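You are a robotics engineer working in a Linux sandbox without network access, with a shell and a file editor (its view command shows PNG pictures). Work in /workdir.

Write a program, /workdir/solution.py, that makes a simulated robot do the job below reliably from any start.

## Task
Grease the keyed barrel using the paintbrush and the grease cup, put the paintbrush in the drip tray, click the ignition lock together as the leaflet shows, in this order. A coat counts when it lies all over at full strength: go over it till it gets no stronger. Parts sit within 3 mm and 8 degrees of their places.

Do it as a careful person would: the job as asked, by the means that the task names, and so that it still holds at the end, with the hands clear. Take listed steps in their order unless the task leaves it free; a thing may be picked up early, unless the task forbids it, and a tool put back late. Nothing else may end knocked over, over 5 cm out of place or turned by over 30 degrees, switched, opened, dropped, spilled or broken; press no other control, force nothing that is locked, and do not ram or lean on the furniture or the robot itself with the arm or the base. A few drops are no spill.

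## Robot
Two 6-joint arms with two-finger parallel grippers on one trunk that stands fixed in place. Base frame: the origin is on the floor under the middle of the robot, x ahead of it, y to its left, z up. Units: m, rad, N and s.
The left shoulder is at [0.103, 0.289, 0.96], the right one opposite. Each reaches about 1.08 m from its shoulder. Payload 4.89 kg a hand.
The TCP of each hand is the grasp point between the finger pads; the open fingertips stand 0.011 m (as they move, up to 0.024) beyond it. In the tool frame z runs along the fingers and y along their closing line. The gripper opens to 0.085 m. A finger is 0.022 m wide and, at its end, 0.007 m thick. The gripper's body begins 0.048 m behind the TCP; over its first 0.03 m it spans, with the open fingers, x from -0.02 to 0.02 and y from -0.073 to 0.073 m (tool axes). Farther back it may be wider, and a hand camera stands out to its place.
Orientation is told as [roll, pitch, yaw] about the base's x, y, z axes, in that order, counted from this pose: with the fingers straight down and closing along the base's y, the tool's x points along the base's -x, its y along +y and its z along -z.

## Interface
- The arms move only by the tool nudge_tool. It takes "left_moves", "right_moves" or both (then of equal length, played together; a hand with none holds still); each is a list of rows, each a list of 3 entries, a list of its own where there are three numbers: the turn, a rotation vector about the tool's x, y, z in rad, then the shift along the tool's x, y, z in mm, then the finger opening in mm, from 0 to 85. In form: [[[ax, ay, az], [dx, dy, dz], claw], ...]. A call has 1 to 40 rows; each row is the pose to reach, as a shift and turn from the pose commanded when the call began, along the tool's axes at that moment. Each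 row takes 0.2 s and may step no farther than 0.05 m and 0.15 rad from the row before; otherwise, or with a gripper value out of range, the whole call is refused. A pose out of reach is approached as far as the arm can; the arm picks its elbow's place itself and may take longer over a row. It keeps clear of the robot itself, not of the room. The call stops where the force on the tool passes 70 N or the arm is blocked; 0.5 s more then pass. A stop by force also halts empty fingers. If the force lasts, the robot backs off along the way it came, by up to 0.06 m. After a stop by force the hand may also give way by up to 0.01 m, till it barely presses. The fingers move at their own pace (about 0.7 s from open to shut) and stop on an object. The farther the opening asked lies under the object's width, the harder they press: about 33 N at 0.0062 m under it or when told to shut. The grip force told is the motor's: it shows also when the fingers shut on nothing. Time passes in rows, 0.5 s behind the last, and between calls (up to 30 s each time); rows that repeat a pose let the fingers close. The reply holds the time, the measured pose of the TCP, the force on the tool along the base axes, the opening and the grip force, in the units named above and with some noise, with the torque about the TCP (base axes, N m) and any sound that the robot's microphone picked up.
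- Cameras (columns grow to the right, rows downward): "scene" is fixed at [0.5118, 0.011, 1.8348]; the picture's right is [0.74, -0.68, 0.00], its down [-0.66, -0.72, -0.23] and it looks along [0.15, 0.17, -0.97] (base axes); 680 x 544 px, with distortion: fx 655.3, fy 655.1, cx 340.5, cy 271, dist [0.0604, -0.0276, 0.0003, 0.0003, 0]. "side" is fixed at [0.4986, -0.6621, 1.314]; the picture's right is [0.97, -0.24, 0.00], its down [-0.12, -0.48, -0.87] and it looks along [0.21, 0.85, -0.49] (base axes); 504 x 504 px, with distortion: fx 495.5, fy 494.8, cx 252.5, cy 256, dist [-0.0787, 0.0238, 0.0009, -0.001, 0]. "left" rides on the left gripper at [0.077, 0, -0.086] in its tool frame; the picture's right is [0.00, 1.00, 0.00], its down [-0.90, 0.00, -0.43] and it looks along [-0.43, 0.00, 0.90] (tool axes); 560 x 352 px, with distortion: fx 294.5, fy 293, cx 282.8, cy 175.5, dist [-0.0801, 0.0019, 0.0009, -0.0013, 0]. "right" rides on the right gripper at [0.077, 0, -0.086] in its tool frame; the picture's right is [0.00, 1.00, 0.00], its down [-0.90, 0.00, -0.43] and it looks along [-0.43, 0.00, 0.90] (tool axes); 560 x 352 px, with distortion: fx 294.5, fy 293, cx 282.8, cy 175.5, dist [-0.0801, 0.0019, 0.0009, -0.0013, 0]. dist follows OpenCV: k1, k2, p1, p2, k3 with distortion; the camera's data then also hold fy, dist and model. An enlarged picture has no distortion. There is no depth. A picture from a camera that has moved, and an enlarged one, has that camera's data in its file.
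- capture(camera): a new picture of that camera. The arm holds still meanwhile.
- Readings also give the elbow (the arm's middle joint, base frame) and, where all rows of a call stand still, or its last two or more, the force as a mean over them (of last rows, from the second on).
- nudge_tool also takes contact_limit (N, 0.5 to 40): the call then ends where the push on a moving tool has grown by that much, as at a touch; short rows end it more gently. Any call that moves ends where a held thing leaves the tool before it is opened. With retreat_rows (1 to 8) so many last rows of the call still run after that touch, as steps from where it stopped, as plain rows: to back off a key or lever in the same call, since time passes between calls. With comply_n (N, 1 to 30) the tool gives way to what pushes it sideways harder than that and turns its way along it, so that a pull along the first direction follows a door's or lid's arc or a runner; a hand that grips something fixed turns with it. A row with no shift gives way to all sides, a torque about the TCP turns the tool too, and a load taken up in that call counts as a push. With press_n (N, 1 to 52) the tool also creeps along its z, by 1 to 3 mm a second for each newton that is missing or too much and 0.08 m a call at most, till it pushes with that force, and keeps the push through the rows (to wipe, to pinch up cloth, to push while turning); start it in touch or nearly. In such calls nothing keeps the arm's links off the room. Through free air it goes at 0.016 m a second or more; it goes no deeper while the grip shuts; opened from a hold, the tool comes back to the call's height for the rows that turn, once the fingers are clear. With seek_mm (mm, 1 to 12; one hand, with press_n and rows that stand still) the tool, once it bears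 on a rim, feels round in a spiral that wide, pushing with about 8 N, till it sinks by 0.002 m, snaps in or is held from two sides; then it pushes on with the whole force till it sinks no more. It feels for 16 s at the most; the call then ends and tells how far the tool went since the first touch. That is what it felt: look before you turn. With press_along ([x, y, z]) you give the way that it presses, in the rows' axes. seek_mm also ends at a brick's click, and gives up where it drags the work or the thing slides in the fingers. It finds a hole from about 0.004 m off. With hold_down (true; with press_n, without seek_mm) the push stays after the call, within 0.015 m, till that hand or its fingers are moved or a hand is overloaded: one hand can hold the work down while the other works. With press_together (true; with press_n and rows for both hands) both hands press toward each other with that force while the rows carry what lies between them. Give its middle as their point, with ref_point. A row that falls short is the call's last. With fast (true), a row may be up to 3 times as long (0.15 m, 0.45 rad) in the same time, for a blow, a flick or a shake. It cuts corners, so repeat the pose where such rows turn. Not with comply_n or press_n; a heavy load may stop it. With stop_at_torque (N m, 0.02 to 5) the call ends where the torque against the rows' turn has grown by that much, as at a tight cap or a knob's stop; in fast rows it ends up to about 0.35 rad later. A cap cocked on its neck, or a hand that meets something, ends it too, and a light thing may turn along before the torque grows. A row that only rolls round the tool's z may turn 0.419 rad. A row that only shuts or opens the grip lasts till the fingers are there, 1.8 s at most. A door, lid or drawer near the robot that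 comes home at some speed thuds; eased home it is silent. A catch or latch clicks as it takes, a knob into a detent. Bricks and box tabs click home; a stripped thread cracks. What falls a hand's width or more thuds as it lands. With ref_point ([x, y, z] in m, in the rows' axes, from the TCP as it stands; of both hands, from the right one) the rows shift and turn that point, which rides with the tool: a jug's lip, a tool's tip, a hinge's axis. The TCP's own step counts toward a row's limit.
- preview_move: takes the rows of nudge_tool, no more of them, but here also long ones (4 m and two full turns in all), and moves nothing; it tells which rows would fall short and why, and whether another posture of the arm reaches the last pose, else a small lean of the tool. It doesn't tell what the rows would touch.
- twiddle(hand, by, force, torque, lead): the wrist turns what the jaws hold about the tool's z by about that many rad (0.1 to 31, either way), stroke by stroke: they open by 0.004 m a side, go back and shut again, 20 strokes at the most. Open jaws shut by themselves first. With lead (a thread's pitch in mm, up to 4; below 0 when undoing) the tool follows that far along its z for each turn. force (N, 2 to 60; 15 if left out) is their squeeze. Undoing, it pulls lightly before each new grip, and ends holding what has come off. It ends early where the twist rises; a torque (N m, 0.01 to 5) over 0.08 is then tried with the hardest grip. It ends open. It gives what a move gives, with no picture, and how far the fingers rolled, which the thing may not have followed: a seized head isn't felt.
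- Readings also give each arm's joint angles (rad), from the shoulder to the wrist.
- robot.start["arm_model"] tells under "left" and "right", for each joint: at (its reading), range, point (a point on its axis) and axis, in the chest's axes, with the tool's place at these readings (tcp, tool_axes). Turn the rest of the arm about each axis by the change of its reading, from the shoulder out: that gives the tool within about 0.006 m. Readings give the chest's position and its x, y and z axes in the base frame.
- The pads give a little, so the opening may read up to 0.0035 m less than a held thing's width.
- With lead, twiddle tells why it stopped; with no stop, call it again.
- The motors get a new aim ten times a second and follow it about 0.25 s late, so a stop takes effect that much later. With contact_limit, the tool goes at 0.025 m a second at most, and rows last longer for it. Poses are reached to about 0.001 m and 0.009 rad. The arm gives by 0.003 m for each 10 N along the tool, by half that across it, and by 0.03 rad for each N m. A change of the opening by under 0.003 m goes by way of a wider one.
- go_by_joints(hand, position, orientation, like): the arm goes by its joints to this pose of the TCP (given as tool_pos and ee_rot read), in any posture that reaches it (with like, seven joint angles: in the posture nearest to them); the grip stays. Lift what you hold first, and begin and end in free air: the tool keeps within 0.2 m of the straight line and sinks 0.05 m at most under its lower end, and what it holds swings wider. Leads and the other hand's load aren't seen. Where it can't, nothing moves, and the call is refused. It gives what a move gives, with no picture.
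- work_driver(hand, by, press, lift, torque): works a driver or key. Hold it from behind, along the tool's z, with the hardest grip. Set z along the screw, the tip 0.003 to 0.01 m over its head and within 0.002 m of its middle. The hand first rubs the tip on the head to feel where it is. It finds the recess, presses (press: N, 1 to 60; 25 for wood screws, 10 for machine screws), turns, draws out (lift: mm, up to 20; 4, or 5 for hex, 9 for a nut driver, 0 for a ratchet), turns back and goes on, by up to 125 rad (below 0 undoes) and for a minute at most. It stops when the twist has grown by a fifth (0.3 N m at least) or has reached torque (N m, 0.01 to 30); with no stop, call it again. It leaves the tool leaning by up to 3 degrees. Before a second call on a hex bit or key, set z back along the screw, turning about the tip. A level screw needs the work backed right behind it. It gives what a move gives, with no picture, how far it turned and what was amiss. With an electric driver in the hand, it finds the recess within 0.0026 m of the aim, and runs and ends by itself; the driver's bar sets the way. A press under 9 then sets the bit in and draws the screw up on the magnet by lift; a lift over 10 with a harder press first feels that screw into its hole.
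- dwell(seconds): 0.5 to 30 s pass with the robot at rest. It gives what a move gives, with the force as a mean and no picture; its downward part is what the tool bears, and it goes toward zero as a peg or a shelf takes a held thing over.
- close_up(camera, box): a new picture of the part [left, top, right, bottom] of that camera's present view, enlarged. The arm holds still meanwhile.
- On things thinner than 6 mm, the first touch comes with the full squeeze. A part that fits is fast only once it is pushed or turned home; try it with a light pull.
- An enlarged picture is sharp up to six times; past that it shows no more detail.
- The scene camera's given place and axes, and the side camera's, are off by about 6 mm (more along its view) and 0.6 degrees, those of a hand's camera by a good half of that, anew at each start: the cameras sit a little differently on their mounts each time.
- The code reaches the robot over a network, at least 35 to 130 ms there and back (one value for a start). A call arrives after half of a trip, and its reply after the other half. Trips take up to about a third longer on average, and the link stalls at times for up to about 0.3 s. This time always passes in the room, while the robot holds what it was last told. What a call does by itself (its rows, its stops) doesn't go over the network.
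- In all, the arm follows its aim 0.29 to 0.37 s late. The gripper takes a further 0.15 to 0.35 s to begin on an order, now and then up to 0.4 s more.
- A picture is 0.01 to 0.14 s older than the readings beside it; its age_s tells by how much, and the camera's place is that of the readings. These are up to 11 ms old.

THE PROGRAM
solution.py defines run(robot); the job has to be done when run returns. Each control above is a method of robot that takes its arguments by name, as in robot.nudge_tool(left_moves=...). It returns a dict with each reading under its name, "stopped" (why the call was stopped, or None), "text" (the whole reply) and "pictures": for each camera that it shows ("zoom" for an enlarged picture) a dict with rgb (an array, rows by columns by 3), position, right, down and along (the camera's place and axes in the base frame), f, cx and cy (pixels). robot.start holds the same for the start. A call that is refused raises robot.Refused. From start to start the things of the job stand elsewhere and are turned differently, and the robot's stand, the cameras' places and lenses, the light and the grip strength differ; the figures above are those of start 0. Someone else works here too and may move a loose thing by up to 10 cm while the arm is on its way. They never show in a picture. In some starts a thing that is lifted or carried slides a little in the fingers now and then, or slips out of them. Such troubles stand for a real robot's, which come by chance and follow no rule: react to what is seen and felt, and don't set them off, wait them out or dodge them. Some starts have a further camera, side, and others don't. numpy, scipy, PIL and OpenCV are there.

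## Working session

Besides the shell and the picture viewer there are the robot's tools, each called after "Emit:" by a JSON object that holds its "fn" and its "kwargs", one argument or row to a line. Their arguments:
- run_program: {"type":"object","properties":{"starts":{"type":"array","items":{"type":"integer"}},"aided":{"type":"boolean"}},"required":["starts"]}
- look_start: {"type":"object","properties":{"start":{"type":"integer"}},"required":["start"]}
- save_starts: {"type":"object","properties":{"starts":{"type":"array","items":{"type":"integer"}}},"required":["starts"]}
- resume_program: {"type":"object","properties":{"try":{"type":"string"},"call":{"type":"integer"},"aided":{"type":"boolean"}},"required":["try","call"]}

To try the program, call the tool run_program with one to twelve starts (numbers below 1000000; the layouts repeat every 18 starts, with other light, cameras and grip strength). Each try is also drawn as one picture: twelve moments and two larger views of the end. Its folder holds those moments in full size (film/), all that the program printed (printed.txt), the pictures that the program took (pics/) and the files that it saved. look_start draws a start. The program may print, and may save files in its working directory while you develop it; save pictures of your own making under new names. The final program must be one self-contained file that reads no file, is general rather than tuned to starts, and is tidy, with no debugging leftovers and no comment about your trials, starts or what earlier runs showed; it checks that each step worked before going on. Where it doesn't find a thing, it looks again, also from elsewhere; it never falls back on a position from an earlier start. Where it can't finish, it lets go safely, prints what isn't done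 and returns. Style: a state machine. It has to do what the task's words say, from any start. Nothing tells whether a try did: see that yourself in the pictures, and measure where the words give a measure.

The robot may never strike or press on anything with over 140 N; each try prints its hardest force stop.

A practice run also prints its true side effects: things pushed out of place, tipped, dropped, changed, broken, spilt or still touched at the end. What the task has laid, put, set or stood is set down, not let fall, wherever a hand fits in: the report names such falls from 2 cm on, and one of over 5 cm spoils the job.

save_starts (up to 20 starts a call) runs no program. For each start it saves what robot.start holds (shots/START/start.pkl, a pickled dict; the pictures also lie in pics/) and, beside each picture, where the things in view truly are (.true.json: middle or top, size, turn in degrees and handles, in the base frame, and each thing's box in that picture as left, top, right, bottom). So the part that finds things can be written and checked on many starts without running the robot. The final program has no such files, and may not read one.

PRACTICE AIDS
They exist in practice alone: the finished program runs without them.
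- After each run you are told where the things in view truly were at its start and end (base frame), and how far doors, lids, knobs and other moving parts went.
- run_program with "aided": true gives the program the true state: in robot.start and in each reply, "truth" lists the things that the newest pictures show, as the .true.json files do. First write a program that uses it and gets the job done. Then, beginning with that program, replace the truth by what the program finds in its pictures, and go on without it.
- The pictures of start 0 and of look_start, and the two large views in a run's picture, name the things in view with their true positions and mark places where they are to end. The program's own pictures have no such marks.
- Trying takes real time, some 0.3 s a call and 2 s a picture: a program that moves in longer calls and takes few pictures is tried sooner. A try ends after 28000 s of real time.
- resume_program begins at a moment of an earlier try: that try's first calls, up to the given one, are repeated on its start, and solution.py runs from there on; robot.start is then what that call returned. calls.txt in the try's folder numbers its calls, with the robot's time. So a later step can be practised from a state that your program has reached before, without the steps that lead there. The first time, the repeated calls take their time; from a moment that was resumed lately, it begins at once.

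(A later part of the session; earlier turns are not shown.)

```bash
cd /workdir; cat src/00_head.py src/10_arm.py src/20_shapes.py src/30_models.py
```

```text
"""Grease the keyed barrel, lay the brush in the drip tray, click the ignition lock together.

Lengths are in mm, angles in rad, and poses are 4 x 4 matrices in the base frame.
"""
import itertools
import math
import re
from contextlib import suppress
from dataclasses import dataclass
from enum import Enum, auto
from functools import cached_property, lru_cache, reduce

import cv2
import numpy as np
from scipy.spatial.transform import Rotation

DEG = np.pi / 180
UP = np.array([0.0, 0.0, 1.0])


class Trouble(Exception):
    """A step did not work out."""


# ---------------------------------------------------------------- geometry

def unit(v):
    v = np.asarray(v, float)
    return v / np.sqrt((v * v).sum(axis=-1, keepdims=True) + 1e-24)


def norm(v):
    return math.hypot(*v)


def cross(a, b):
    return np.array([a[1] * b[2] - a[2] * b[1], a[2] * b[0] - a[0] * b[2], a[0] * b[1] - a[1] * b[0]])


def wrap(angle):
    return (angle + np.pi) % (2 * np.pi) - np.pi


def turn(vector):
    return cv2.Rodrigues(np.asarray(vector, float))[0]


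def turn_vector(R):
    return Rotation.from_matrix(R[:3, :3]).as_rotvec()


def spin(angle):
    return turn(UP * angle)


def swing(a, b):
    """The shortest rotation that takes direction a to direction b."""
    return turn(unit(cross(a, b)) * angle_between(a, b))


def angle_between(a, b):
    return math.atan2(norm(cross(a, b)), np.dot(a, b))


def level(angle):
    return np.array([math.cos(angle), math.sin(angle), 0.0])


def bearing(v):
    return math.atan2(v[1], v[0])


def frame(position=(0, 0, 0), R=np.eye(3)):
    T = np.eye(4)
    T[:3, :3], T[:3, 3] = R, position
    return T


def inverse(T):
    return frame(-T[:3, :3].T @ T[:3, 3], T[:3, :3].T)


def carry(T, points):
    return np.asarray(points, float) @ T[:3, :3].T + T[:3, 3]


def shifted(T, offset):
    return frame(T[:3, 3] + offset, T[:3, :3])


def nudged(T, step):
    """T turned about its own origin by step[3:] and shifted by step[:3]."""
    return frame(T[:3, 3] + step[:3], turn(step[3:]) @ T[:3, :3])


def difference(T, start):
    """The step that nudges start onto T."""
    return np.r_[T[:3, 3] - start[:3, 3], turn_vector(T[:3, :3] @ start[:3, :3].T)]


def stiffness(shift, tilt, yaw, height=None):
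    """The prior of a pose that is known to within these spreads."""
    return np.diag(np.array([shift, shift, height or shift, tilt, tilt, yaw], float) ** -2.0)

# ---------------------------------------------------------------- arms

FINGERS_DOWN = np.diag([-1.0, 1.0, -1.0])
ROLL_RANGE = 166 * DEG
REACH_SPARE = 9.0
WIDE = 85.0
GIVE = np.array([0.15, 0.15, 0.3])      # mm for each newton along the tool's axes


def tip_length(opening):
    """How far the fingertips stand beyond the TCP."""
    return np.interp(opening, [0, 15, 30, 50, 68, 85], [24.0, 24.1, 23.5, 20.9, 16.9, 10.9])


def hand_axes(yaw, lean=0.0, towards=0.0):
    """Fingers down at this yaw, then swung by lean so that they point towards a bearing."""
    return turn(level(towards - np.pi / 2) * lean) @ spin(yaw) @ FINGERS_DOWN


@dataclass
class Load:
    """What a hand holds, where it sits in the tool's frame, and the width that it is held by."""
    thing: "Thing"
    seat: np.ndarray
    width: float


class Arm:
    """One arm: its readings, its reach and its moves."""

    def __init__(self, rig, side):
        self.rig, self.side = rig, side
        model = rig.robot.start["arm_model"][side]
        joints = 1000 * np.array(model["point"])
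        across = np.array(model["axis"][1])
        self.shoulder = joints[0] + 1000 * np.array(rig.readings["chest position"])
        self.offset = float((joints[6] - joints[0]) @ across)
        flat = joints - np.outer(joints @ across, across)
        self.span = norm(flat[3] - flat[1]) + norm(flat[4] - flat[3])
        wrist = joints[5] + across * ((joints[6] - joints[5]) @ across)
        self.wrist_link = abs(float((joints[6] - joints[5]) @ model["axis"][5]))
        self.hand_length = float((1000 * np.array(model["tcp"]) - wrist) @ model["tool_axes"][2])
        self.outward = np.sign(self.shoulder[1])
        self.rest = frame(self.shoulder + (340, 140 * self.outward, 60), hand_axes(20 * DEG * self.outward))
        self.aim, self.jaw, self.load = self.pose, min(WIDE, self.opening), None
        self.clicked = False

    def reading(self, name):
        return np.array(self.rig.readings[f"{self.side}_{name}"], float)

    @property
    def pose(self):
        axes = Rotation.from_euler("xyz", self.reading("ee_rot")).as_matrix() @ FINGERS_DOWN
        return frame(1000 * self.reading("tool_pos"), axes)

    @property
    def opening(self):
        return 1000 * float(self.reading("gripper_width"))

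    @property
    def carried(self):
        return self.pose @ self.load.seat

    def wrist(self, T):
        """For a hand pose: the middle of the wrist, the link that leads to it, and the bearing of the arm."""
        middle = T[:3, 3] - self.hand_length * T[:3, 2]
        out = middle - self.shoulder
        heading = bearing(out) - math.asin(max(-1.0, min(1.0, self.offset / norm(out[:2]))))
        return middle, unit(cross(T[:3, 2], level(heading + np.pi / 2))), heading

    def joints(self, T):
        """The middles of the three wrist joints."""
        middle, link, heading = self.wrist(T)
        second = middle - self.wrist_link * link
        return np.array([middle, second, second - self.offset * level(heading + np.pi / 2)])

    def spare(self, T):
        """How much reach is left at a hand pose."""
        stretch = norm(self.joints(T)[2] - self.shoulder)
        return min(self.span - stretch, stretch - 220)

    def roll(self, T):
        link = self.wrist(T)[1]
        return math.atan2(-T[:3, 1] @ link, -T[:3, 0] @ link)

    def reaches(self, T):
        return self.spare(T) > REACH_SPARE and abs(self.roll(T)) < ROLL_RANGE

    def heading(self, point):
        return self.wrist(frame(point, FINGERS_DOWN))[2]

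    def room(self, T, other):
        """About how far this arm, at a hand pose, stays from the other arm as that stands."""
        def balls(arm, pose):
            joints = arm.joints(pose)
            forearm = joints[2] + np.outer((90, 180), unit(arm.shoulder + 300 * UP - joints[2]))
            return np.vstack([carry(pose, [(0, 0, -5), (0, 0, -65), (80, 0, -100), (0, 0, -150)]), joints, forearm])

        radii = np.array([40, 72, 30, 48, 55, 55, 60, 60, 60])
        apart = np.linalg.norm(balls(self, T)[:, None] - balls(other, other.aim), axis=2)
        return float((apart - radii - radii[:, None]).min())

    def split(self, T):
        """Position, lean vector and a yaw that is unwrapped as the wrist can take it."""
        lean = swing(-UP, T[:3, 2])
        yaw, near = bearing(-(lean.T @ T[:3, 0])), self.wrist(T)[2] + self.roll(T)
        return np.r_[T[:3, 3], turn_vector(lean), near + wrap(yaw - near)]

    @staticmethod
    def join(v):
        return frame(v[:3], turn(v[3:6]) @ spin(v[6]) @ FINGERS_DOWN)

    def steps(self, way, step, swivel=0.14):
        """Poses, a step or a swivel apart, from the present aim through the poses of the way."""
        poses, last = [], self.split(self.aim)
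        for goal in map(self.split, way):
            change = goal - last
            count = max(1, math.ceil(max(norm(change[:3]) / step, (norm(change[3:6]) + abs(change[6])) / swivel)))
            poses += [self.join(last + change * k / count) for k in range(1, count + 1)]
            last = goal
        return poses

    def drawn_in(self, T):
        """The pose drawn towards the shoulder as far as the reach needs."""
        for _ in range(30):
            if self.spare(T) > REACH_SPARE / 2:
                break
            T = shifted(T, -4 * level(bearing(T[:3, 3] - self.shoulder)))
        return T

    def send(self, poses, **options):
        """Runs the poses as the rows of one call, listens for a click, and tells why it was stopped, if it was."""
        local = [inverse(self.aim) @ T for T in poses]
        rows = [[turn_vector(T).tolist(), T[:3, 3].tolist(), float(self.jaw)] for T in local]
        reply = self.rig.call("nudge_tool", **{self.side + "_moves": rows}, **options)
        self.aim = self.pose
        self.clicked |= bool(re.search(r"heard:.*(snap|click)", reply["text"]))
        self.rig.check_loads()
        return reply["stopped"]

    def play(self, poses, **options):
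        """Runs through the poses. Tells whether a touch ended that; any other hitch is a Trouble."""
        for first in range(0, len(poses), 40):
            batch = poses[first:first + 40]
            stopped = self.send(batch, **options)
            error = difference(self.pose, batch[-1])
            if stopped and "contact_limit" in options:
                return True
            if stopped or norm(error[:3]) > 8:
                raise Trouble(f"the {self.side} arm did not arrive: {stopped or 'it fell short'}")
            if norm(error[:3]) < 3 and norm(error[3:]) < 0.03:
                self.aim = nudged(batch[-1], 0.25 * error)
        return False

    def move(self, *way, step=45.0, **options):
        return self.play(self.steps(way, step), **options)

    def feel(self, goal, limit, step=2.0):
        """Creeps towards the goal; tells whether it touched something on the way."""
        return self.move(goal, step=step, contact_limit=limit)

    def press(self, way, force, rows=5, **options):
        self.send([self.aim] * rows, press_n=force, press_along=(way @ self.aim[:3, :3]).tolist(), **options)

    def ease(self):
        """Backs off till the hand barely presses."""
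        for _ in range(3):
            force, axes = self.reading("ft_force"), self.aim[:3, :3]
            if norm(force) < 3:
                break
            self.send([shifted(self.aim, axes @ (GIVE * (force @ axes)))] * 3)

    def settle(self, goal):
        """Small corrections till the measured pose is near the goal."""
        for _ in range(2):
            error = difference(goal, self.pose)
            if norm(error[:3]) < 0.7:
                break
            self.move(nudged(self.aim, 0.7 * error))

    def set_jaw(self, opening):
        self.jaw = opening
        self.play([self.aim])


# ---------------------------------------------------------------- shapes

def line_samples(a, b, pitch):
    """Points and tangents along a straight edge."""
    a, b = np.asarray(a, float), np.asarray(b, float)
    count = int(round(norm(b - a) / pitch))
    return np.hstack([a + np.outer(np.arange(count) + 0.5, b - a) / max(count, 1), np.tile(unit(b - a), (count, 1))])


def arc_samples(centre, radius, first, sweep, pitch):
    """Points and tangents along a level arc."""
    count = int(round(radius * sweep / pitch))
    angles = first + sweep * (np.arange(count) + 0.5) / max(count, 1)
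    c, s = np.cos(angles), np.sin(angles)
    return np.c_[centre + radius * np.c_[c, s, 0 * c], -s, c, 0 * c]


@dataclass
class Round:
    """An upright cylinder, or a cone if it has another radius at its top."""
    radius: float
    low: float
    high: float
    top: float = None
    at: tuple = (0.0, 0.0)

    def radius_at(self, z):
        if self.top is None:
            return self.radius
        return self.radius + (self.top - self.radius) * np.clip((z - self.low) / (self.high - self.low), 0, 1)

    def bounds(self):
        r = max(self.radius, self.top or 0)
        return [self.at[0] - r, self.at[1] - r, self.low], [self.at[0] + r, self.at[1] + r, self.high]

    def distance(self, p):
        across = np.sqrt((p[0] - self.at[0]) ** 2 + (p[1] - self.at[1]) ** 2) - self.radius_at(p[2])
        return np.maximum(across, np.maximum(self.low - p[2], p[2] - self.high))

    def edges(self, pitch):
        return np.vstack([arc_samples([*self.at, z], self.radius_at(z), 0, 2 * np.pi, pitch)
                          for z in {self.low, self.high}])

    def flanks(self, eye, pitch):
        """The two lines at which the wall turns away from the eye."""
        foot = np.array([*self.at, 0.0])
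        half = np.arccos(self.radius / max(self.radius, norm((eye - foot)[:2])))
        ways = [level(bearing(eye - foot) + sign * half) for sign in (1, -1)]
        ends = [[foot + self.radius_at(z) * way + z * UP for z in (self.low, self.high)] for way in ways]
        return np.vstack([line_samples(a, b, pitch) for a, b in ends])


class Block:
    """A box between pairs of x, y and z; its corners are rounded about the given axis."""

    def __init__(self, x, y, z, rounded=0.5, axis=2):
        self.limits, self.rounded = np.transpose([x, y, z]).astype(float), rounded
        self.order = np.roll([0, 1, 2], 2 - axis)
        self.back = np.r_[np.argsort(self.order), np.argsort(self.order) + 3]
        (x0, y0, self.low), (x1, y1, self.high) = self.limits[:, self.order] + np.outer([1, -1], [rounded, rounded, 0])
        self.corners = np.array([(x1, y1, 0), (x0, y1, 0), (x0, y0, 0), (x1, y0, 0)])

    def bounds(self):
        return self.limits

    def distance(self, p):
        low, high = self.limits.tolist()
        a, b, c = (np.maximum(low[k] - p[k], p[k] - high[k]) for k in self.order)
        corner = np.sqrt(np.maximum(a + self.rounded, 0) ** 2 + np.maximum(b + self.rounded, 0) ** 2)
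        return np.maximum(np.where(corner > 0, corner - self.rounded, np.maximum(a, b)), c)

    def edges(self, pitch):
        samples = []
        for z, k in itertools.product({self.low, self.high}, range(4)):
            out, corner = self.rounded * level(k * np.pi / 2), self.corners[k] + z * UP
            samples += [line_samples(self.corners[k - 1] + z * UP + out, corner + out, pitch),
                        arc_samples(corner, self.rounded, k * np.pi / 2, np.pi / 2, pitch)]
        return np.vstack(samples)[:, self.back]

    def flanks(self, eye, pitch):
        """The two corners at which the wall turns away from the eye."""
        sight, samples = bearing(eye[self.order] - self.corners.mean(axis=0)), []
        for side in (sight + np.pi / 2, sight - np.pi / 2):
            foot = self.corners[int(side // (np.pi / 2)) % 4] + self.rounded * level(side)
            samples.append(line_samples(foot + self.low * UP, foot + self.high * UP, pitch))
        return np.vstack(samples)[:, self.back]


class Shape:
    """A body made of solids less hollows, with marks drawn on it."""
    SIGHT = np.geomspace(1.0, 70.0, 22)[:, None, None]

    def __init__(self, solids, hollows=(), marks=(), pitch=1.3):
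        self.solids, self.hollows, self.marks, self.pitch = solids, hollows, marks, pitch
        samples = np.vstack([piece.edges(pitch) for piece in (*solids, *hollows)])
        self.samples = np.vstack([samples[self.on_corner(samples)]] + [m.edges(pitch) for m in marks])
        corners = np.vstack([piece.bounds() for piece in solids])
        self.low, self.high = corners.min(axis=0), corners.max(axis=0)
        self.middle, self.radius = (self.low + self.high) / 2, norm(self.high - self.low) / 2

    @cached_property
    def body(self):
        """Points spread through the inside."""
        axes = (np.arange(a + 0.4, b, 1.5 * self.pitch) for a, b in zip(self.low, self.high))
        grid = np.stack(np.meshgrid(*axes), axis=-1).reshape(-1, 3)
        return grid[self.distance(grid) < 0]

    @cached_property
    def skin(self):
        """Points on the edges and along the walls."""
        walls = [piece.flanks(1e4 * level(angle), 4 * self.pitch)
                 for piece in self.solids for angle in np.arange(4) * np.pi / 4]
        return np.vstack([self.samples] + walls)[:, :3]

    def distance(self, points):
        """About how far the points lie outside the body."""
        p = np.ascontiguousarray(np.moveaxis(points, -1, 0), np.float32)
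        outside = reduce(np.minimum, (piece.distance(p) for piece in self.solids))
        return reduce(np.maximum, (-piece.distance(p) for piece in self.hollows), outside)

    def on_corner(self, samples):
        first = unit(np.cross(samples[:, 3:], np.where(abs(samples[:, 5:]) > 0.5, level(0), UP)))
        second = np.cross(samples[:, 3:], first)
        angles = (np.arange(16) + 0.5)[:, None, None] * np.pi / 8
        around = samples[:, :3] + 0.3 * (np.cos(angles) * first + np.sin(angles) * second)
        return ~np.isin(np.sum(self.distance(around) < 0, axis=0), (0, 8, 16))

    def hides(self, points, eye):
        return self.distance(points + self.SIGHT * unit(eye - points)).min(axis=0) < -0.2

    def outline(self, eye):
        """Points and tangents of the edges that show from this place in the body's frame."""
        samples = np.vstack([self.samples] + [piece.flanks(eye, self.pitch) for piece in self.solids])
        sight = unit(eye - samples[:, :3])
        broadside = np.abs(np.sum(sight * samples[:, 3:], axis=1)) < 0.95
        samples = samples[broadside & ~self.hides(samples[:, :3], eye)]
        return samples[:, :3], samples[:, 3:]


# ---------------------------------------------------------------- the things of the job

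def screws(x, y, z, middle=(0, 0)):
    return [Round(3.6, z, z, at=(middle[0] + a * x, middle[1] + b * y)) for a in (1, -1) for b in (1, -1)]


BENCH_HEIGHT = 740.0

# The fixtures, in the frame of the nest: its origin lies on the bench under the pocket.
SOCKET_AT = (-20.0, -88.7)
NEST = Shape([Block((-46.4, 46.5), (-52.5, 52.5), (0.6, 9.7), 2), Block((-27.2, 25.5), (-25.4, 25.4), (9.7, 18), 5)],
             [Round(16.9, 9.7, 18), Block((-27.2, 0), (-8, 8), (9.7, 18))],
             [Block((31, 40.3), (-31.5, 31.5), (10.3, 10.3))] + screws(39.5, 46, 10.4), pitch=2.0)
SOCKET = Shape([Block((-48, 8), (-116.2, -61.0), (0, 8), 2), Round(10.6, 8, 21, at=SOCKET_AT)],
               [Round(6.9, 8, 21, at=SOCKET_AT)], screws(21.5, 21.5, 8.3, SOCKET_AT))
BOARDS = Shape([Block((-80, 68), (70, 237), (0, 8), 2), Block((50, 300), (268, 430), (0, 8), 2),
                Block((-144.5, -105), (-150, 18), (0, 8), 2),
                Block((-137, -113), (-8.5, 0.5), (8, 28), 2), Block((-137, -113), (-134, -125), (8, 28), 2)],
               [Block((-132.5, -117.5), (-150, 15), (20.7, 50))],
               screws(67.5, 77, 8.3, (-6, 154)) + screws(13.5, 77.5, 8.3, (-125, -66)), pitch=2.5)
FIXTURES = (NEST, SOCKET, BOARDS)
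STATION = Shape(*([piece for shape in FIXTURES for piece in getattr(shape, kind)]
                  for kind in ("solids", "hollows", "marks")), pitch=3.0)

BRUSH_ON_REST = frame((-125, 53.6, 25), turn([90 * DEG, 0, 0]))

# What the hands keep clear of besides: the bench, the leaflet behind the work and the next station's kit.
TABLE = Shape([Block((-215, 400), (-900, 900), (-30, 0))], pitch=100)
BACKDROP = Shape([Block((0, 600), (-260, 250), (-100, 0))], pitch=100)
BACKDROP_AT = frame((165, 0, 0), turn([0, -58 * DEG, 0]))
NEXT_STATION = Shape([Block((75, 300), (295, 600), (0, 24)), Block((225, 400), (270, 600), (0, 85))], pitch=100)

# The loose things, each standing on the origin, turned as it is to end.
BASE = Shape([Round(16.2, 0.5, 24), Block((-27.3, -14), (-6.8, 6.8), (1.5, 11.6)),
              Block((-31, -27), (-4, 4), (4.5, 8.5))],
             [Round(11.5, 14, 23), Round(11.5, 23, 24, top=12.5)])
ROTOR = Shape([Round(9.8, 0, 1.9, top=11), Round(11, 1.9, 18)], [Round(6.5, 14, 17), Round(6.5, 17, 18, top=7.5)],
              [Round(11, 5, 5)])
RING = Shape([Round(14, 0, 8)], [Round(11.5, 0, 7.2), Round(11.5, 7.2, 8, top=12.3)])
HOUSING = Shape([Round(19.6, 0, 16.8), Round(12.2, 16.8, 41.6), Block((-7, 7), (-32.3, 32.3), (11, 12.8), 3)],
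                [Round(16.8, 0, 13), Round(7.1, 13, 40), Round(7.1, 40, 41.6, top=8.2),
                 Round(3.2, 11, 12.8, at=(0, 26)), Round(3.2, 11, 12.8, at=(0, -26))])
CAP = Shape([Round(15.1, 0, 11)], [Round(12.6, 0, 8), Round(8.1, 8, 9.8), Round(8.1, 9.8, 11, top=9.3)])
BARREL = Shape([Block((-1.6, 1.6), (-3.5, 3.5), (0, 2.5)), Round(5.6, 2.5, 3.8), Round(4.7, 3.8, 5), Round(6.5, 5, 29.6),
                Round(7.4, 29.6, 32.3), Round(7.1, 32.3, 33.7), Block((-4.5, 4.5), (-1, 1), (33.7, 37)),
                Block((-11.1, 11.1), (-2.9, 2.9), (37, 58.8), 5.5, axis=1)])
CUP = Shape([Round(42, 0, 52, top=44.3)], [Round(42, 38, 80, top=45.9)], [Round(43.3, 52, 52)], pitch=2.5)
TRAY = Shape([Block((-29, 29), (-149, 149), (2, 14), 10)], [Block((-26, 26), (-146, 146), (4, 40), 8)],
             [Block((-26, 26), (-146, 146), (14, 14), 8)], pitch=3.0)
BRUSH = Shape([Round(4.2, 0, 18), Round(4, 18, 48), Round(4.4, 48, 261, top=2.4)], pitch=2.0)


@lru_cache(maxsize=None)
def hand_shape(opening):
    """The gripper with its camera, in the tool's frame."""
    tip, solids = tip_length(opening), []
    for side, (width, inner, outer, back, front) in itertools.product((1, -1), (
            (11, 0, 7, 37, 0), (7.5, 7, 14, 40, 6.5), (14, 1, 32, 56, 39), (14, 1, 42, 72, 56))):
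        across = sorted(side * (opening / 2 + np.array([inner, outer])))
        solids.append(Block((-width, width), across, (tip - back, tip - front), 2, axis=1))
    solids += [Block((-20, 20), (-70, 70), (-95, -52), 12, axis=0), Round(38, -200, -100),
               Block((-55, -31), (-18, 18), (-122, -82)), Block((62, 98), (-16, 16), (-126, -82), 12, axis=1)]
    return Shape(solids, pitch=3.5)


UPRIGHT, LYING, INVERTED = 0.0, 90 * DEG, 180 * DEG


@dataclass(eq=False)
class Grip:
    """A way to hold a thing: across a width, between two heights, at one of these yaws."""
    width: float
    low: float
    high: float
    yaws: np.ndarray
    cost: float = 0.0


@dataclass(eq=False)
class Thing:
    """A loose thing: how it looks and is held, and where it is believed to be."""
    name: str
    shape: Shape
    colour: tuple               # its tint against that of the bench
    spread: tuple
    period: float = 0.0         # the yaw after which it looks the same; 0 if it is round
    step: float = 30 * DEG      # how far apart the turns are that a search tries
    usual: tuple = (UPRIGHT,)   # the tilts at which it mostly rests
    rare: tuple = ()
    faintest: float = 0.1       # the least score that it has in the overview where it is
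    warm_at: float = None       # a height at which it is redder than as far from its other end
    grips: tuple = ()
    seat: float = None          # the height of its foot in the finished lock
    mate: int = None            # which of the parts guides it there, if not the nest
    thumbs: float = None        # if it clicks home: the opening at which the fingertips can press on its top
    wobble: float = 0.25        # how far it may be tilted against a guess
    clicked: bool = False
    pose: np.ndarray = None
    last_seen: np.ndarray = None

    @property
    def middle(self):
        return carry(self.pose, self.shape.middle)

    @property
    def points(self):
        return self.shape.skin

    @property
    def snaps(self):
        return self.thumbs is not None

    def lose(self):
        self.last_seen, self.pose = self.middle, None

    def attitudes(self, tilts, roll):
        """The turns that it may have at these tilts; off the vertical, a roll apart about its axis."""
        for tilt in tilts:
            headings = np.arange(0, 359 * DEG, self.step / max(np.sin(tilt), 1e-3))
            yaws = np.arange(0, max(self.period - DEG, DEG), self.step if len(headings) == 1 else roll)
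            for heading, yaw in itertools.product(headings, yaws):
                yield turn(level(heading) * tilt) @ spin(heading + yaw)

    def placed(self, middle, attitude):
        return frame(middle - attitude @ self.shape.middle, attitude)

    def right_way_round(self, pose, views):
        """The pose, turned end for end if the thing's colours say so."""
        def warmth(height):
            found = []
            for view in views:
                facing = bearing(carry(inverse(pose), view.eye)) + np.linspace(-1, 1, 9)
                points = [self.shape.high[0] * level(angle) + (height + rise) * UP
                          for angle in facing for rise in (-1, 0, 1)]
                found.append(tint(view.colours(carry(pose, points))) @ (0, 1, -1))
            return np.mean(found)

        length = self.shape.high[2]
        if self.warm_at is not None and warmth(length - self.warm_at) > warmth(self.warm_at) + 0.03:
            return pose @ frame(length * UP, turn([np.pi, 0, 0]))
        return pose


ANY_YAW = np.arange(0, 360, 15) * DEG
FACETS = np.arange(11.25, 360, 22.5) * DEG
KEY_FLATS = Grip(6.4, 38, 58, np.array([0, 180]) * DEG)
KEY_EDGES = Grip(22.6, 42, 53, np.array([90, 270]) * DEG, cost=1.0)
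HANDLE = Grip(8.0, 83, 110, ANY_YAW)
HANDLE_MIDDLE = Grip(7.6, 110, 160, ANY_YAW)


def lock_parts():
    """The parts in the order of the leaflet."""
    return [
        Thing("switch base", BASE, (-1.15, 0.1, 0.13), (0.5, 0.09, 0.12), 360 * DEG, 24 * DEG,
              rare=(LYING, INVERTED), grips=(Grip(32.4, 1, 24, FACETS),), seat=10),
        Thing("contact rotor", ROTOR, (0.2, 0.13, 0.06), (0.4, 0.06, 0.06), usual=(UPRIGHT, LYING),
              rare=(INVERTED,), warm_at=3.5, grips=(Grip(22, 2, 18, ANY_YAW),), seat=24, mate=0),
        Thing("detent ring", RING, (-0.3, 0.3, -0.65), (0.5, 0.17, 0.45),
              rare=(LYING, INVERTED), grips=(Grip(28, 0, 8, ANY_YAW),), seat=34, mate=1),
        Thing("ignition housing", HOUSING, (-0.3, 0.06, 0.12), (0.9, 0.05, 0.06), 180 * DEG, 20 * DEG,
              rare=(LYING, INVERTED), grips=(Grip(24.4, 17, 41.5, FACETS), Grip(39.2, 0, 16.5, FACETS, cost=1.5)),
              seat=29, mate=0, thumbs=14),
        Thing("face cap", CAP, (-0.1, 0.12, 0.06), (0.8, 0.06, 0.06),
              rare=(LYING, INVERTED), grips=(Grip(30.2, 0, 11, ANY_YAW),), seat=63, mate=3, thumbs=18),
        Thing("keyed barrel", BARREL, (-0.85, 0.07, 0.1), (0.5, 0.08, 0.1), 180 * DEG, 20 * DEG,
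              usual=(UPRIGHT, LYING), grips=(KEY_FLATS, KEY_EDGES), seat=39, mate=3, thumbs=0)]


def grease_kit():
    """The cup, the tray and the brush."""
    return [
        Thing("grease cup", CUP, (-0.75, 0.22, -0.65), (0.6, 0.25, 0.5), faintest=0.4, wobble=0.002),
        Thing("drip tray", TRAY, (-0.05, 0.09, 0.1), (0.6, 0.06, 0.07), 180 * DEG, 3 * DEG, faintest=0.4, wobble=0.002),
        Thing("paintbrush", BRUSH, (-0.1, 0.33, -1.1), (0.5, 0.2, 0.7), step=3 * DEG, usual=(LYING,), faintest=0.25,
              warm_at=226, grips=(HANDLE,), wobble=0.04)]
```

```bash
cd /workdir; cat src/40_vision.py src/45_rig.py src/50_bench.py
```

```text
# ---------------------------------------------------------------- pictures

FINE = (2, 1.3, 0.8, 0.6, 0.6)      # how far a fit that starts close looks for edges, round by round


def camera_pose(picture):
    return frame(1000 * np.array(picture["position"]),
                 np.transpose([picture["right"], picture["down"], picture["along"]]))


def sample(image, pixels):
    flat = np.asarray(pixels, np.float32).reshape(len(pixels), -1, 2)
    values = cv2.remap(image, flat, None, cv2.INTER_LINEAR, borderMode=cv2.BORDER_REPLICATE)
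    return values.reshape(*pixels.shape[:-1], -1)


def tint(rgb):
    """Brightness, redness and blueness on a log scale."""
    tone = np.log(rgb + 8)
    return np.stack([tone.mean(axis=-1), tone[..., 0] - tone[..., 1], tone[..., 2] - tone[..., 1]], axis=-1)


class View:
    """An undistorted picture and the pose of its camera."""

    def __init__(self, picture, pose, distance):
        self.pose, self.f, self.distance = pose, picture["f"], distance
        self.centre = np.array([picture["cx"], picture["cy"]])
        self.rgb = np.asarray(picture["rgb"], np.float32)
        self.size = np.array(self.rgb.shape[1::-1])
        self.tone = cv2.GaussianBlur(np.log(self.rgb + 25), (0, 0), 0.9)
        self.grains = {}

    @property
    def eye(self):
        return self.pose[:3, 3]

    def grain(self, shrink):
        """The direction of the edges, as a vector at twice its angle that saturates with contrast."""
        if shrink not in self.grains:
            tone = cv2.resize(self.tone, None, fx=shrink, fy=shrink, interpolation=cv2.INTER_AREA)
            gx, gy = (cv2.Sobel(tone, -1, dx, 1 - dx, scale=1 / 8) for dx in (1, 0))
            xx, yy, xy = (np.sum(a * b, axis=2) for a, b in ((gx, gx), (gy, gy), (gx, gy)))
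            grain = np.dstack([xx - yy, 2 * xy]) / (xx + yy + 0.04 ** 2)[..., None]
            self.grains[shrink] = cv2.GaussianBlur(grain, (0, 0), 0.8)
        return self.grains[shrink]

    def on_level(self, pixels, height):
        """Where the rays through these pixels meet a level plane."""
        flat = (np.asarray(pixels, float) - self.centre) / self.f
        rays = np.concatenate([flat, np.ones_like(flat[..., :1])], axis=-1) @ self.pose[:3, :3].T
        return self.eye + rays * (height - self.eye[2]) / rays[..., 2:]

    def project(self, points):
        local = carry(inverse(self.pose), points)
        return self.centre + self.f * local[..., :2] / np.maximum(local[..., 2:], 1.0)

    def shows(self, points, margin=3):
        pixels = self.project(points)
        return np.all((pixels > margin) & (pixels < self.size - margin), axis=-1)

    def colours(self, points):
        return sample(self.rgb, self.project(points))

    def edges(self, shape, pose, screens=()):
        """The shape's edge points in this picture, and the ways across the edges."""
        points, tangents = shape.outline(carry(inverse(pose), self.eye))
        points, tangents = carry(pose, points), tangents @ pose[:3, :3].T
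        seen = self.shows(points)
        for screen, place in screens:
            seen &= ~screen.hides(carry(inverse(place), points), carry(inverse(place), self.eye))
        return points[seen], unit(np.cross(tangents, points - self.eye))[seen]

    def strokes(self, shape, pose, screens=()):
        """The pixels of the shape's edges and the grain that is expected at them."""
        points, across = self.edges(shape, pose, screens)
        pixels = self.project(points)
        normal = unit(self.project(points + 0.1 * across) - pixels)
        return pixels, np.c_[2 * normal[:, 0] ** 2 - 1, 2 * normal.prod(axis=1)]

    def shrink_for(self, shape, coarse=1.0):
        return min(1.0, 2 * self.distance / self.f / shape.pitch / coarse)

    def support(self, shape, pose, screens=()):
        """For each edge point, from -1 to 1, how well the picture bears it out."""
        pixels, expected = self.strokes(shape, pose, screens)
        if len(pixels) < 10:
            return np.zeros(10)
        shrink = self.shrink_for(shape)
        return np.sum(sample(self.grain(shrink), (pixels + 0.5) * shrink - 0.5) * expected, axis=1)

    def search(self, shape, pose, radius, coarse=1.0, likeness=None, screens=()):
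        """The pose slid level, by up to the radius, to where it suits the picture best; and its score.

        The score tells how well the edges agree and, given a map of that, how like the colour is.
        """
        pixels, expected = self.strokes(shape, pose, screens)
        if len(pixels) < 10:
            return pose, 0.0
        shrink, middle = self.shrink_for(shape, coarse), carry(pose, shape.middle)
        room = int(radius * shrink * self.f / norm(middle - self.eye))

        def overlap(image, scale, places, values):
            cells = np.round((places + 0.5) * shrink - 0.5).astype(int)
            low, size = cells.min(axis=0), np.ptp(cells, axis=0) + 1
            template = np.zeros((size[1], size[0], *image.shape[2:]), np.float32)
            np.add.at(template, tuple((cells - low).T[::-1]), values)
            window = cv2.warpAffine(image, np.c_[scale * np.eye(2), room - low], tuple(map(int, size + 2 * room)))
            return cv2.matchTemplate(window, template, cv2.TM_CCORR) / len(places)

        scores = overlap(self.grain(shrink), 1.0, pixels, expected)
        if likeness is not None:
            scores *= overlap(likeness, shrink, self.project(carry(pose, shape.body)), 1.0)
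        _, best, _, cell = cv2.minMaxLoc(scores)
        moved = self.on_level(self.project(middle) + (np.array(cell) - room) / shrink, middle[2])
        return shifted(pose, moved - middle), best

    def match(self, shape, pose, reach, screens=()):
        """For each edge point: the way across, how far off a picture edge lies, and its weight."""
        points, across = self.edges(shape, pose, screens)
        if len(points) == 0:
            return points, across, np.zeros(0), np.zeros(0)
        pixel = norm(points[0] - self.eye) / self.f
        step = max(0.5 * pixel, reach / 24)
        offsets = step * np.arange(-int(reach / step) - 2, int(reach / step) + 3)
        lines = points[:, None] + offsets[:, None] * across[:, None]
        along = unit(np.cross(across, points - self.eye))[:, None] * max(pixel, 0.3)
        tone = sum(sample(self.tone, self.project(lines + k * along)) for k in (-1, 0, 1)) / 3
        slope = np.linalg.norm(tone[:, 2:] - tone[:, :-2], axis=2) * max(pixel, step) / (2 * step)
        left, middle, right = slope[:, :-2], slope[:, 1:-1], slope[:, 2:]
        strength = np.where((middle >= left) & (middle > right), middle / (middle + 0.06), 0)
        best = np.argmax(strength * np.exp(-1.5 * (offsets[2:-2] / reach) ** 2), axis=1)
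        a, b, c, weight = (v[np.arange(len(best)), best] for v in (left, middle, right, strength))
        found = offsets[2:-2][best] + 0.5 * step * (c - a) / np.maximum(2 * b - a - c, 1e-6)
        return points, across, np.where(weight > 0, found, 0), weight ** 2


def overhead(views, low, high, height, scale):
    """One view straight down, between two corners of a level, from views that share their eye."""
    eye = views[0].eye
    xs, ys = np.arange(low[0], high[0], 1 / scale), np.arange(high[1], low[1], -1 / scale)
    ground = np.dstack([*np.meshgrid(xs, ys), np.full((len(ys), len(xs)), height)])
    total, weight = 0.0, 1e-6
    for view in views:
        pixels = view.project(ground)
        inside = np.minimum(pixels, view.size - 1 - pixels).min(axis=2, keepdims=True)
        share = np.clip(inside, 1e-2, 40) ** 2 * view.f ** 4
        total, weight = total + share * sample(view.rgb, pixels), weight + share
    picture = dict(rgb=total / weight, f=scale * (eye[2] - height),
                   cx=scale * (eye[0] - xs[0]), cy=scale * (ys[0] - eye[1]))
    return View(picture, frame(eye, np.diag([1.0, -1.0, -1.0])), eye[2] - height)


def solve(jacobian, offsets, weights, scale, prior, pull):
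    """A robust least-squares step that is drawn towards pull with the prior's stiffness."""
    errors = np.zeros(len(offsets))
    for _ in range(5):
        w = weights / (1 + (errors / scale) ** 2) / max(scale, 0.3) ** 2 / 8
        step = np.linalg.solve(jacobian.T @ (w[:, None] * jacobian) + prior,
                               jacobian.T @ (w * offsets) + prior @ pull)
        errors = offsets - jacobian @ step
    return step


def agreement(offsets, weights, reach):
    return float(np.mean(np.sqrt(weights) * np.exp(-(offsets / (0.6 * reach)) ** 2)))


def grip_stiffness(hand, pose):
    """The prior of a held thing, which slides and pivots on the pads but stays between them."""
    lever = carry(hand, (0, 0, 18)) - pose[:3, 3]
    at_pads = np.block([[np.eye(3), np.cross(np.eye(3), lever).T], [np.zeros((3, 3)), np.eye(3)]])
    scaled = np.kron(np.eye(2), hand[:3, :3].T) @ at_pads / np.array([[2.0], [0.7], [2.0], [0.02], [0.08], [0.08]])
    return scaled.T @ scaled


def fit(shape, guess, views, prior, reaches=(4, 3, 2, 1.3, 0.8, 0.6), screens=()):
    """Moves the shape onto the edges in the pictures; returns its pose and how well it agrees."""
    pose = guess
    for reach in reaches:
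        found = [view.match(shape, pose, reach, screens) for view in views]
        points, across, offsets, weights = (np.concatenate(column) for column in zip(*found))
        if len(points) < 10:
            return guess, 0.0
        jacobian = np.hstack([across, np.cross(points - pose[:3, 3], across)])
        step = solve(jacobian, offsets, weights, 0.35 * reach, prior, difference(guess, pose))
        pose = nudged(pose, step)
    return pose, agreement(offsets - jacobian @ step, weights, reach)


class Sighting:
    """A pose with the mean and the net sum of the support that some views give it."""

    def __init__(self, shape, pose, views, screens=()):
        support = np.concatenate([view.support(shape, pose, screens) for view in views])
        self.pose, self.score, self.evidence = pose, support.mean(), np.sum(support - 0.25)


def recognise(shape, guesses, views, radius, prior, screens=(), keep=3):
    """The best sighting of a shape that lies within the radius of one of the guessed poses."""
    tried = []
    for guess in guesses:
        middle, normal, pull, total = carry(guess, shape.middle), 0.003 * np.eye(3), np.zeros(3), 0.0
        for view in views:
            slid, value = view.search(shape, guess, radius, 1.5, screens=screens)
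            shift = slid[:3, 3] - guess[:3, 3]
            ray = unit(middle + shift - view.eye)
            across = np.eye(3) - np.outer(ray, ray)
            normal, pull, total = normal + across, pull + across @ shift, total + value
        tried.append((total, shifted(guess, np.linalg.solve(normal, pull))))
    tried.sort(key=lambda entry: -entry[0])
    poses = [fit(shape, pose, views, prior, screens=screens)[0] for _, pose in tried[:keep]]
    return max((Sighting(shape, pose, views, screens) for pose in poses), key=lambda seen: seen.evidence)


def calibrate(views, told, guess):
    """A hand camera's true mount and the nest's pose, from views of it at several hand poses."""
    hands = [view.pose @ inverse(told) for view in views]
    seen = [fit(NEST, view.search(NEST, guess, 20)[0], [view], stiffness(5, 0.005, 0.03))[0] for view in views]
    prior = np.diag(np.r_[np.diag(stiffness(3.5, 0.006, 0.006)), np.diag(stiffness(20, 0.0003, 0.1))])
    mount, nest = told, guess
    for reach in (2.0, 2.0, 1.3, 1.0, 0.8, 0.6, 0.6):
        found = []
        for view, hand, pose in zip(views, hands, seen):
            points, across, offsets, weights = view.match(NEST, pose, reach)
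            expected = carry(view.pose @ inverse(hand @ mount) @ nest @ inverse(pose), points)
            of_mount = np.hstack([across @ hand[:3, :3], np.cross(points - view.eye, across) @ hand[:3, :3]])
            of_nest = np.hstack([across, np.cross(points - pose[:3, 3], across)])
            offsets = offsets + np.sum((points - expected) * across, axis=1)
            found.append((np.hstack([-of_mount, of_nest]), offsets, weights))
        jacobian, offsets, weights = (np.concatenate(column) for column in zip(*found))
        step = solve(jacobian, offsets, weights, 0.35 * reach, prior,
                     np.r_[difference(told, mount), difference(guess, nest)])
        mount, nest = nudged(mount, step[:6]), nudged(nest, step[6:])
        if reach < 2:
            seen = [view.pose @ inverse(hand @ mount) @ nest for view, hand in zip(views, hands)]
    return mount, nest, agreement(offsets - jacobian @ step, weights, reach)


class Camera:
    """A fixed camera or a hand's camera, used through enlarged pictures."""

    def __init__(self, rig, name, arm=None):
        self.rig, self.name, self.arm = rig, name, arm
        self.lens = rig.robot.start["pictures"][name]
        self.mount = inverse(self.carrier) @ camera_pose(self.lens)
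        self.bench_tint = None

    @property
    def carrier(self):
        return self.arm.pose if self.arm else np.eye(4)

    def hand_pose(self, point, distance, axes):
        """The hand pose with these axes that has the point straight ahead of the camera."""
        return frame(point - axes @ carry(self.mount, [0, 0, distance]), axes)

    def look(self, point, half):
        """A view of what lies within half of the point."""
        local = carry(inverse(self.carrier @ self.mount), point)
        flat = local[:2] / max(local[2], 1.0)
        k1, k2 = self.lens.get("dist", (0, 0))[:2]
        r2 = min(flat @ flat, 1.2)
        middle = [self.lens["cx"], self.lens["cy"]] + self.lens["f"] * flat * (1 + k1 * r2 + k2 * r2 ** 2)
        size = np.array(self.lens["rgb"].shape[1::-1])
        extent = np.clip(half * self.lens["f"] / max(local[2], 1.0) / size[1], 1 / 12, 1 / 2) * size
        middle = np.clip(middle, extent, size - extent)
        box = [int(round(v)) for v in np.r_[middle - extent, middle + extent]]
        picture = self.rig.call("close_up", camera=self.name, box=box)["pictures"]["zoom"]
        return View(picture, self.carrier @ self.mount, norm(local))


class Rig:
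    """The robot with its newest readings, its arms and its cameras."""

    def __init__(self, robot):
        self.robot, self.readings = robot, dict(robot.start)
        self.left, self.right = Arm(self, "left"), Arm(self, "right")
        self.arms = (self.left, self.right)
        for arm in self.arms:
            arm.camera = Camera(self, arm.side, arm)
        self.scene = Camera(self, "scene")

    def other(self, arm):
        return self.left if arm is self.right else self.right

    def holder_of(self, thing):
        return next((arm for arm in self.arms if arm.load and arm.load.thing is thing), None)

    def call(self, name, **arguments):
        try:
            reply = getattr(self.robot, name)(**arguments)
        except self.robot.Refused as refusal:
            raise Trouble(f"{name} was refused: {refusal}") from refusal
        self.readings.update(reply)
        return reply

    def check_loads(self):
        for arm in self.arms:
            if arm.load and arm.opening < 0.5 * arm.load.width:
                thing = arm.load.thing
                thing.last_seen = np.r_[carry(arm.carried, thing.shape.middle)[:2], BENCH_HEIGHT + 20]
                arm.load = None
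                raise Trouble(f"the {thing.name} slipped out of the {arm.side} hand")


# ---------------------------------------------------------------- the bench

WORK_AREA = np.array([[-215.0, -255.0], [195.0, 420.0]])
FAR = 12.0


def gaps(points, obstacles):
    """The least distance, up to FAR, from the points to each obstacle."""
    found, columns = [], np.vstack([np.transpose(points), np.ones(len(points))])
    for shape, pose in obstacles:
        local = inverse(pose)[:3] @ columns
        near = local[:, (np.abs(local - shape.middle[:, None]) < (shape.high - shape.middle + FAR)[:, None]).all(axis=0)]
        found.append(min(FAR, shape.distance(near.T).min()) if near.size else FAR)
    return np.array(found or [FAR])


def tilt_of(pose):
    return angle_between(pose[:3, 2], UP)


class Bench:
    """What is known about the bench and the things on it."""

    def __init__(self):
        self.nest = None
        self.parts = lock_parts()
        self.barrel = self.parts[-1]
        self.cup, self.tray, self.brush = grease_kit()
        self.things = [self.cup, self.tray, self.brush, *self.parts]
        self.fitted = []

    def at(self, x, y, z=0.0):
        return carry(self.nest, (x, y, z))

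    def grid(self, low, high, pitch):
        return np.array([self.at(x, y) for x in np.arange(low[0], high[0], pitch)
                         for y in np.arange(low[1], high[1], pitch)])

    def fixtures(self):
        return [(shape, self.nest) for shape in (TABLE, *FIXTURES)]

    def loose(self, *without):
        return [thing for thing in self.things if thing.pose is not None and thing not in without]

    def obstacles(self, *without):
        keep_out = [(BACKDROP, self.nest @ BACKDROP_AT), (NEXT_STATION, self.nest)]
        return self.fixtures() + keep_out + [(thing.shape, thing.pose) for thing in self.loose(*without)]

    def screens(self, point, *without):
        """What stands near enough to the point to hide something there."""
        return [(thing.shape, thing.pose) for thing in self.loose(self.tray, *without)
                if norm(thing.middle - point) < thing.shape.radius + 45]

    def rested(self, thing, pose, way):
        """The pose moved along the upward way till the thing just lies on what is under it."""
        supports = self.fixtures() + [(t.shape, t.pose) for t in (self.tray,) if t.pose is not None and t is not thing]
        pose = shifted(pose, 24 * way / way[2])
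        for _ in range(8):
            pose = shifted(pose, -way * gaps(carry(pose, thing.points), supports).min())
        return pose

    def bench_tint(self, view, nest):
        bare = carry(nest, [(x, y, 0) for x in (-98, -92, -86) for y in range(-200, 400, 4)])
        return np.median(tint(view.colours(bare[view.shows(bare)])), axis=0)

    def likeness(self, view, thing):
        """How like the thing's colour each pixel is; nothing counts beyond the work area or on other things."""
        tints = tint(cv2.GaussianBlur(view.rgb, (0, 0), 1)) - self.bench_tint(view, self.nest)
        off = (tints - thing.colour) / thing.spread
        (x0, y0), (x1, y1) = WORK_AREA
        areas = [([self.at(x0, y0), self.at(x1, y0), self.at(x1, y1), self.at(x0, y1)], 1.0),
                 ([self.at(85, 300), self.at(x1, 300), self.at(x1, y1), self.at(85, y1)], 0.3)]
        areas += [(carry(other.pose, other.points), 0.3) for other in self.loose(thing, self.tray)]
        mask = np.zeros(view.rgb.shape[:2], np.float32)
        for points, value in areas:
            cv2.fillConvexPoly(mask, cv2.convexHull(view.project(points).astype(np.int32)), value)
        return (mask / (1 + np.sum(off ** 2, axis=2) ** 2)).astype(np.float32)

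    def scan(self, view, thing, tilts):
        """Where the thing may be in a view of the whole work area, the likeliest first."""
        shape, likeness, tried = thing.shape, self.likeness(view, thing), []
        size = np.ptp(WORK_AREA, axis=0)
        cell = size / ((3, 4) if shape.high[2] < 60 and shape.radius < 100 else (1, 1))
        for attitude in thing.attitudes(tilts, 90 * DEG):
            lift = 4 - ((shape.body - shape.middle) @ attitude[2]).min()
            for x, y in itertools.product(*(np.arange(*span) for span in zip(WORK_AREA[0] + cell / 2, WORK_AREA[1], cell))):
                guess = thing.placed(self.at(x, y, lift), attitude)
                tried.append(view.search(shape, guess, max(cell) / 2, 2.0, likeness))
        spots = []
        for pose, _ in sorted(tried, key=lambda entry: -entry[1]):
            near = sum(norm(carry(pose, shape.middle) - carry(spot, shape.middle)) < 20 for spot in spots)
            if near < 2 and len(spots) < 10:
                spots.append(pose)
        found = []
        for pose in spots:
            pose = self.rested(thing, pose, unit(view.eye - carry(pose, shape.middle)))
            prior = stiffness(4, 0.2 if thing in self.parts else 0.003, 0.2, height=1)
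            pose = fit(shape, pose, [view], prior, shape.pitch * np.array([3, 2.3, 1.5, 1]))[0]
            found.append(view.search(shape, pose, 0, likeness=likeness))
        return [pose for pose, score in sorted(found, key=lambda entry: -entry[1]) if score > 0.04]

    def free_spots(self, thing, count=2):
        """Flat places, well apart, where the thing can stand clear of the others and of the nest."""
        others = np.vstack([carry(other.pose, other.points[::4]) for other in self.loose(thing)])

        def merit(point):
            room = min(np.linalg.norm((others - point)[:, :2], axis=1).min(), norm(point - self.at(0, 0)) - 35)
            return min(room, 85) - 0.08 * norm(point - self.at(-50, 120))

        chosen = []
        rim = np.array([min(thing.shape.radius + 4, 34) * level(angle) for angle in ANY_YAW[::3]] + [np.zeros(3)])
        for point in sorted(self.grid((-155, 40), (70, 330), 15), key=merit, reverse=True):
            if len(chosen) < count and all(norm(point - other) > 55 for other in chosen):
                heights = [10 - gaps([place + 10 * UP], self.fixtures()).min() for place in point + rim]
                if np.ptp(heights) < 0.5:
                    chosen.append(point + heights[0] * UP)
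        return chosen

    def twist(self, part):
        """By how much a part is turned from the way that the leaflet shows."""
        yaw = bearing(self.nest[:3, :3].T @ part.pose[:3, 0])
        return (yaw + part.period / 2) % part.period - part.period / 2 if part.period else 0.0

    def seated(self, part, depth=1.8):
        """Whether a part is in its place, turned rightly, and down to within this depth."""
        if part.pose is None:
            return False
        off = part.pose[:3, 3] - self.at(0, 0, part.seat)
        upright = tilt_of(part.pose) < 6 * DEG and abs(self.twist(part)) < 7 * DEG
        return upright and norm(off[:2]) < 2.6 and -2 < off[2] < depth

    def holds(self, part):
        return part in self.fitted and self.seated(part)

    def brush_in_tray(self):
        if self.brush.pose is None or self.tray.pose is None:
            return False
        local = carry(inverse(self.tray.pose) @ self.brush.pose, [(0, 0, 0), (0, 0, BRUSH.high[2])])
        return bool(np.all(np.abs(local) < (27, 148, 14)))
```

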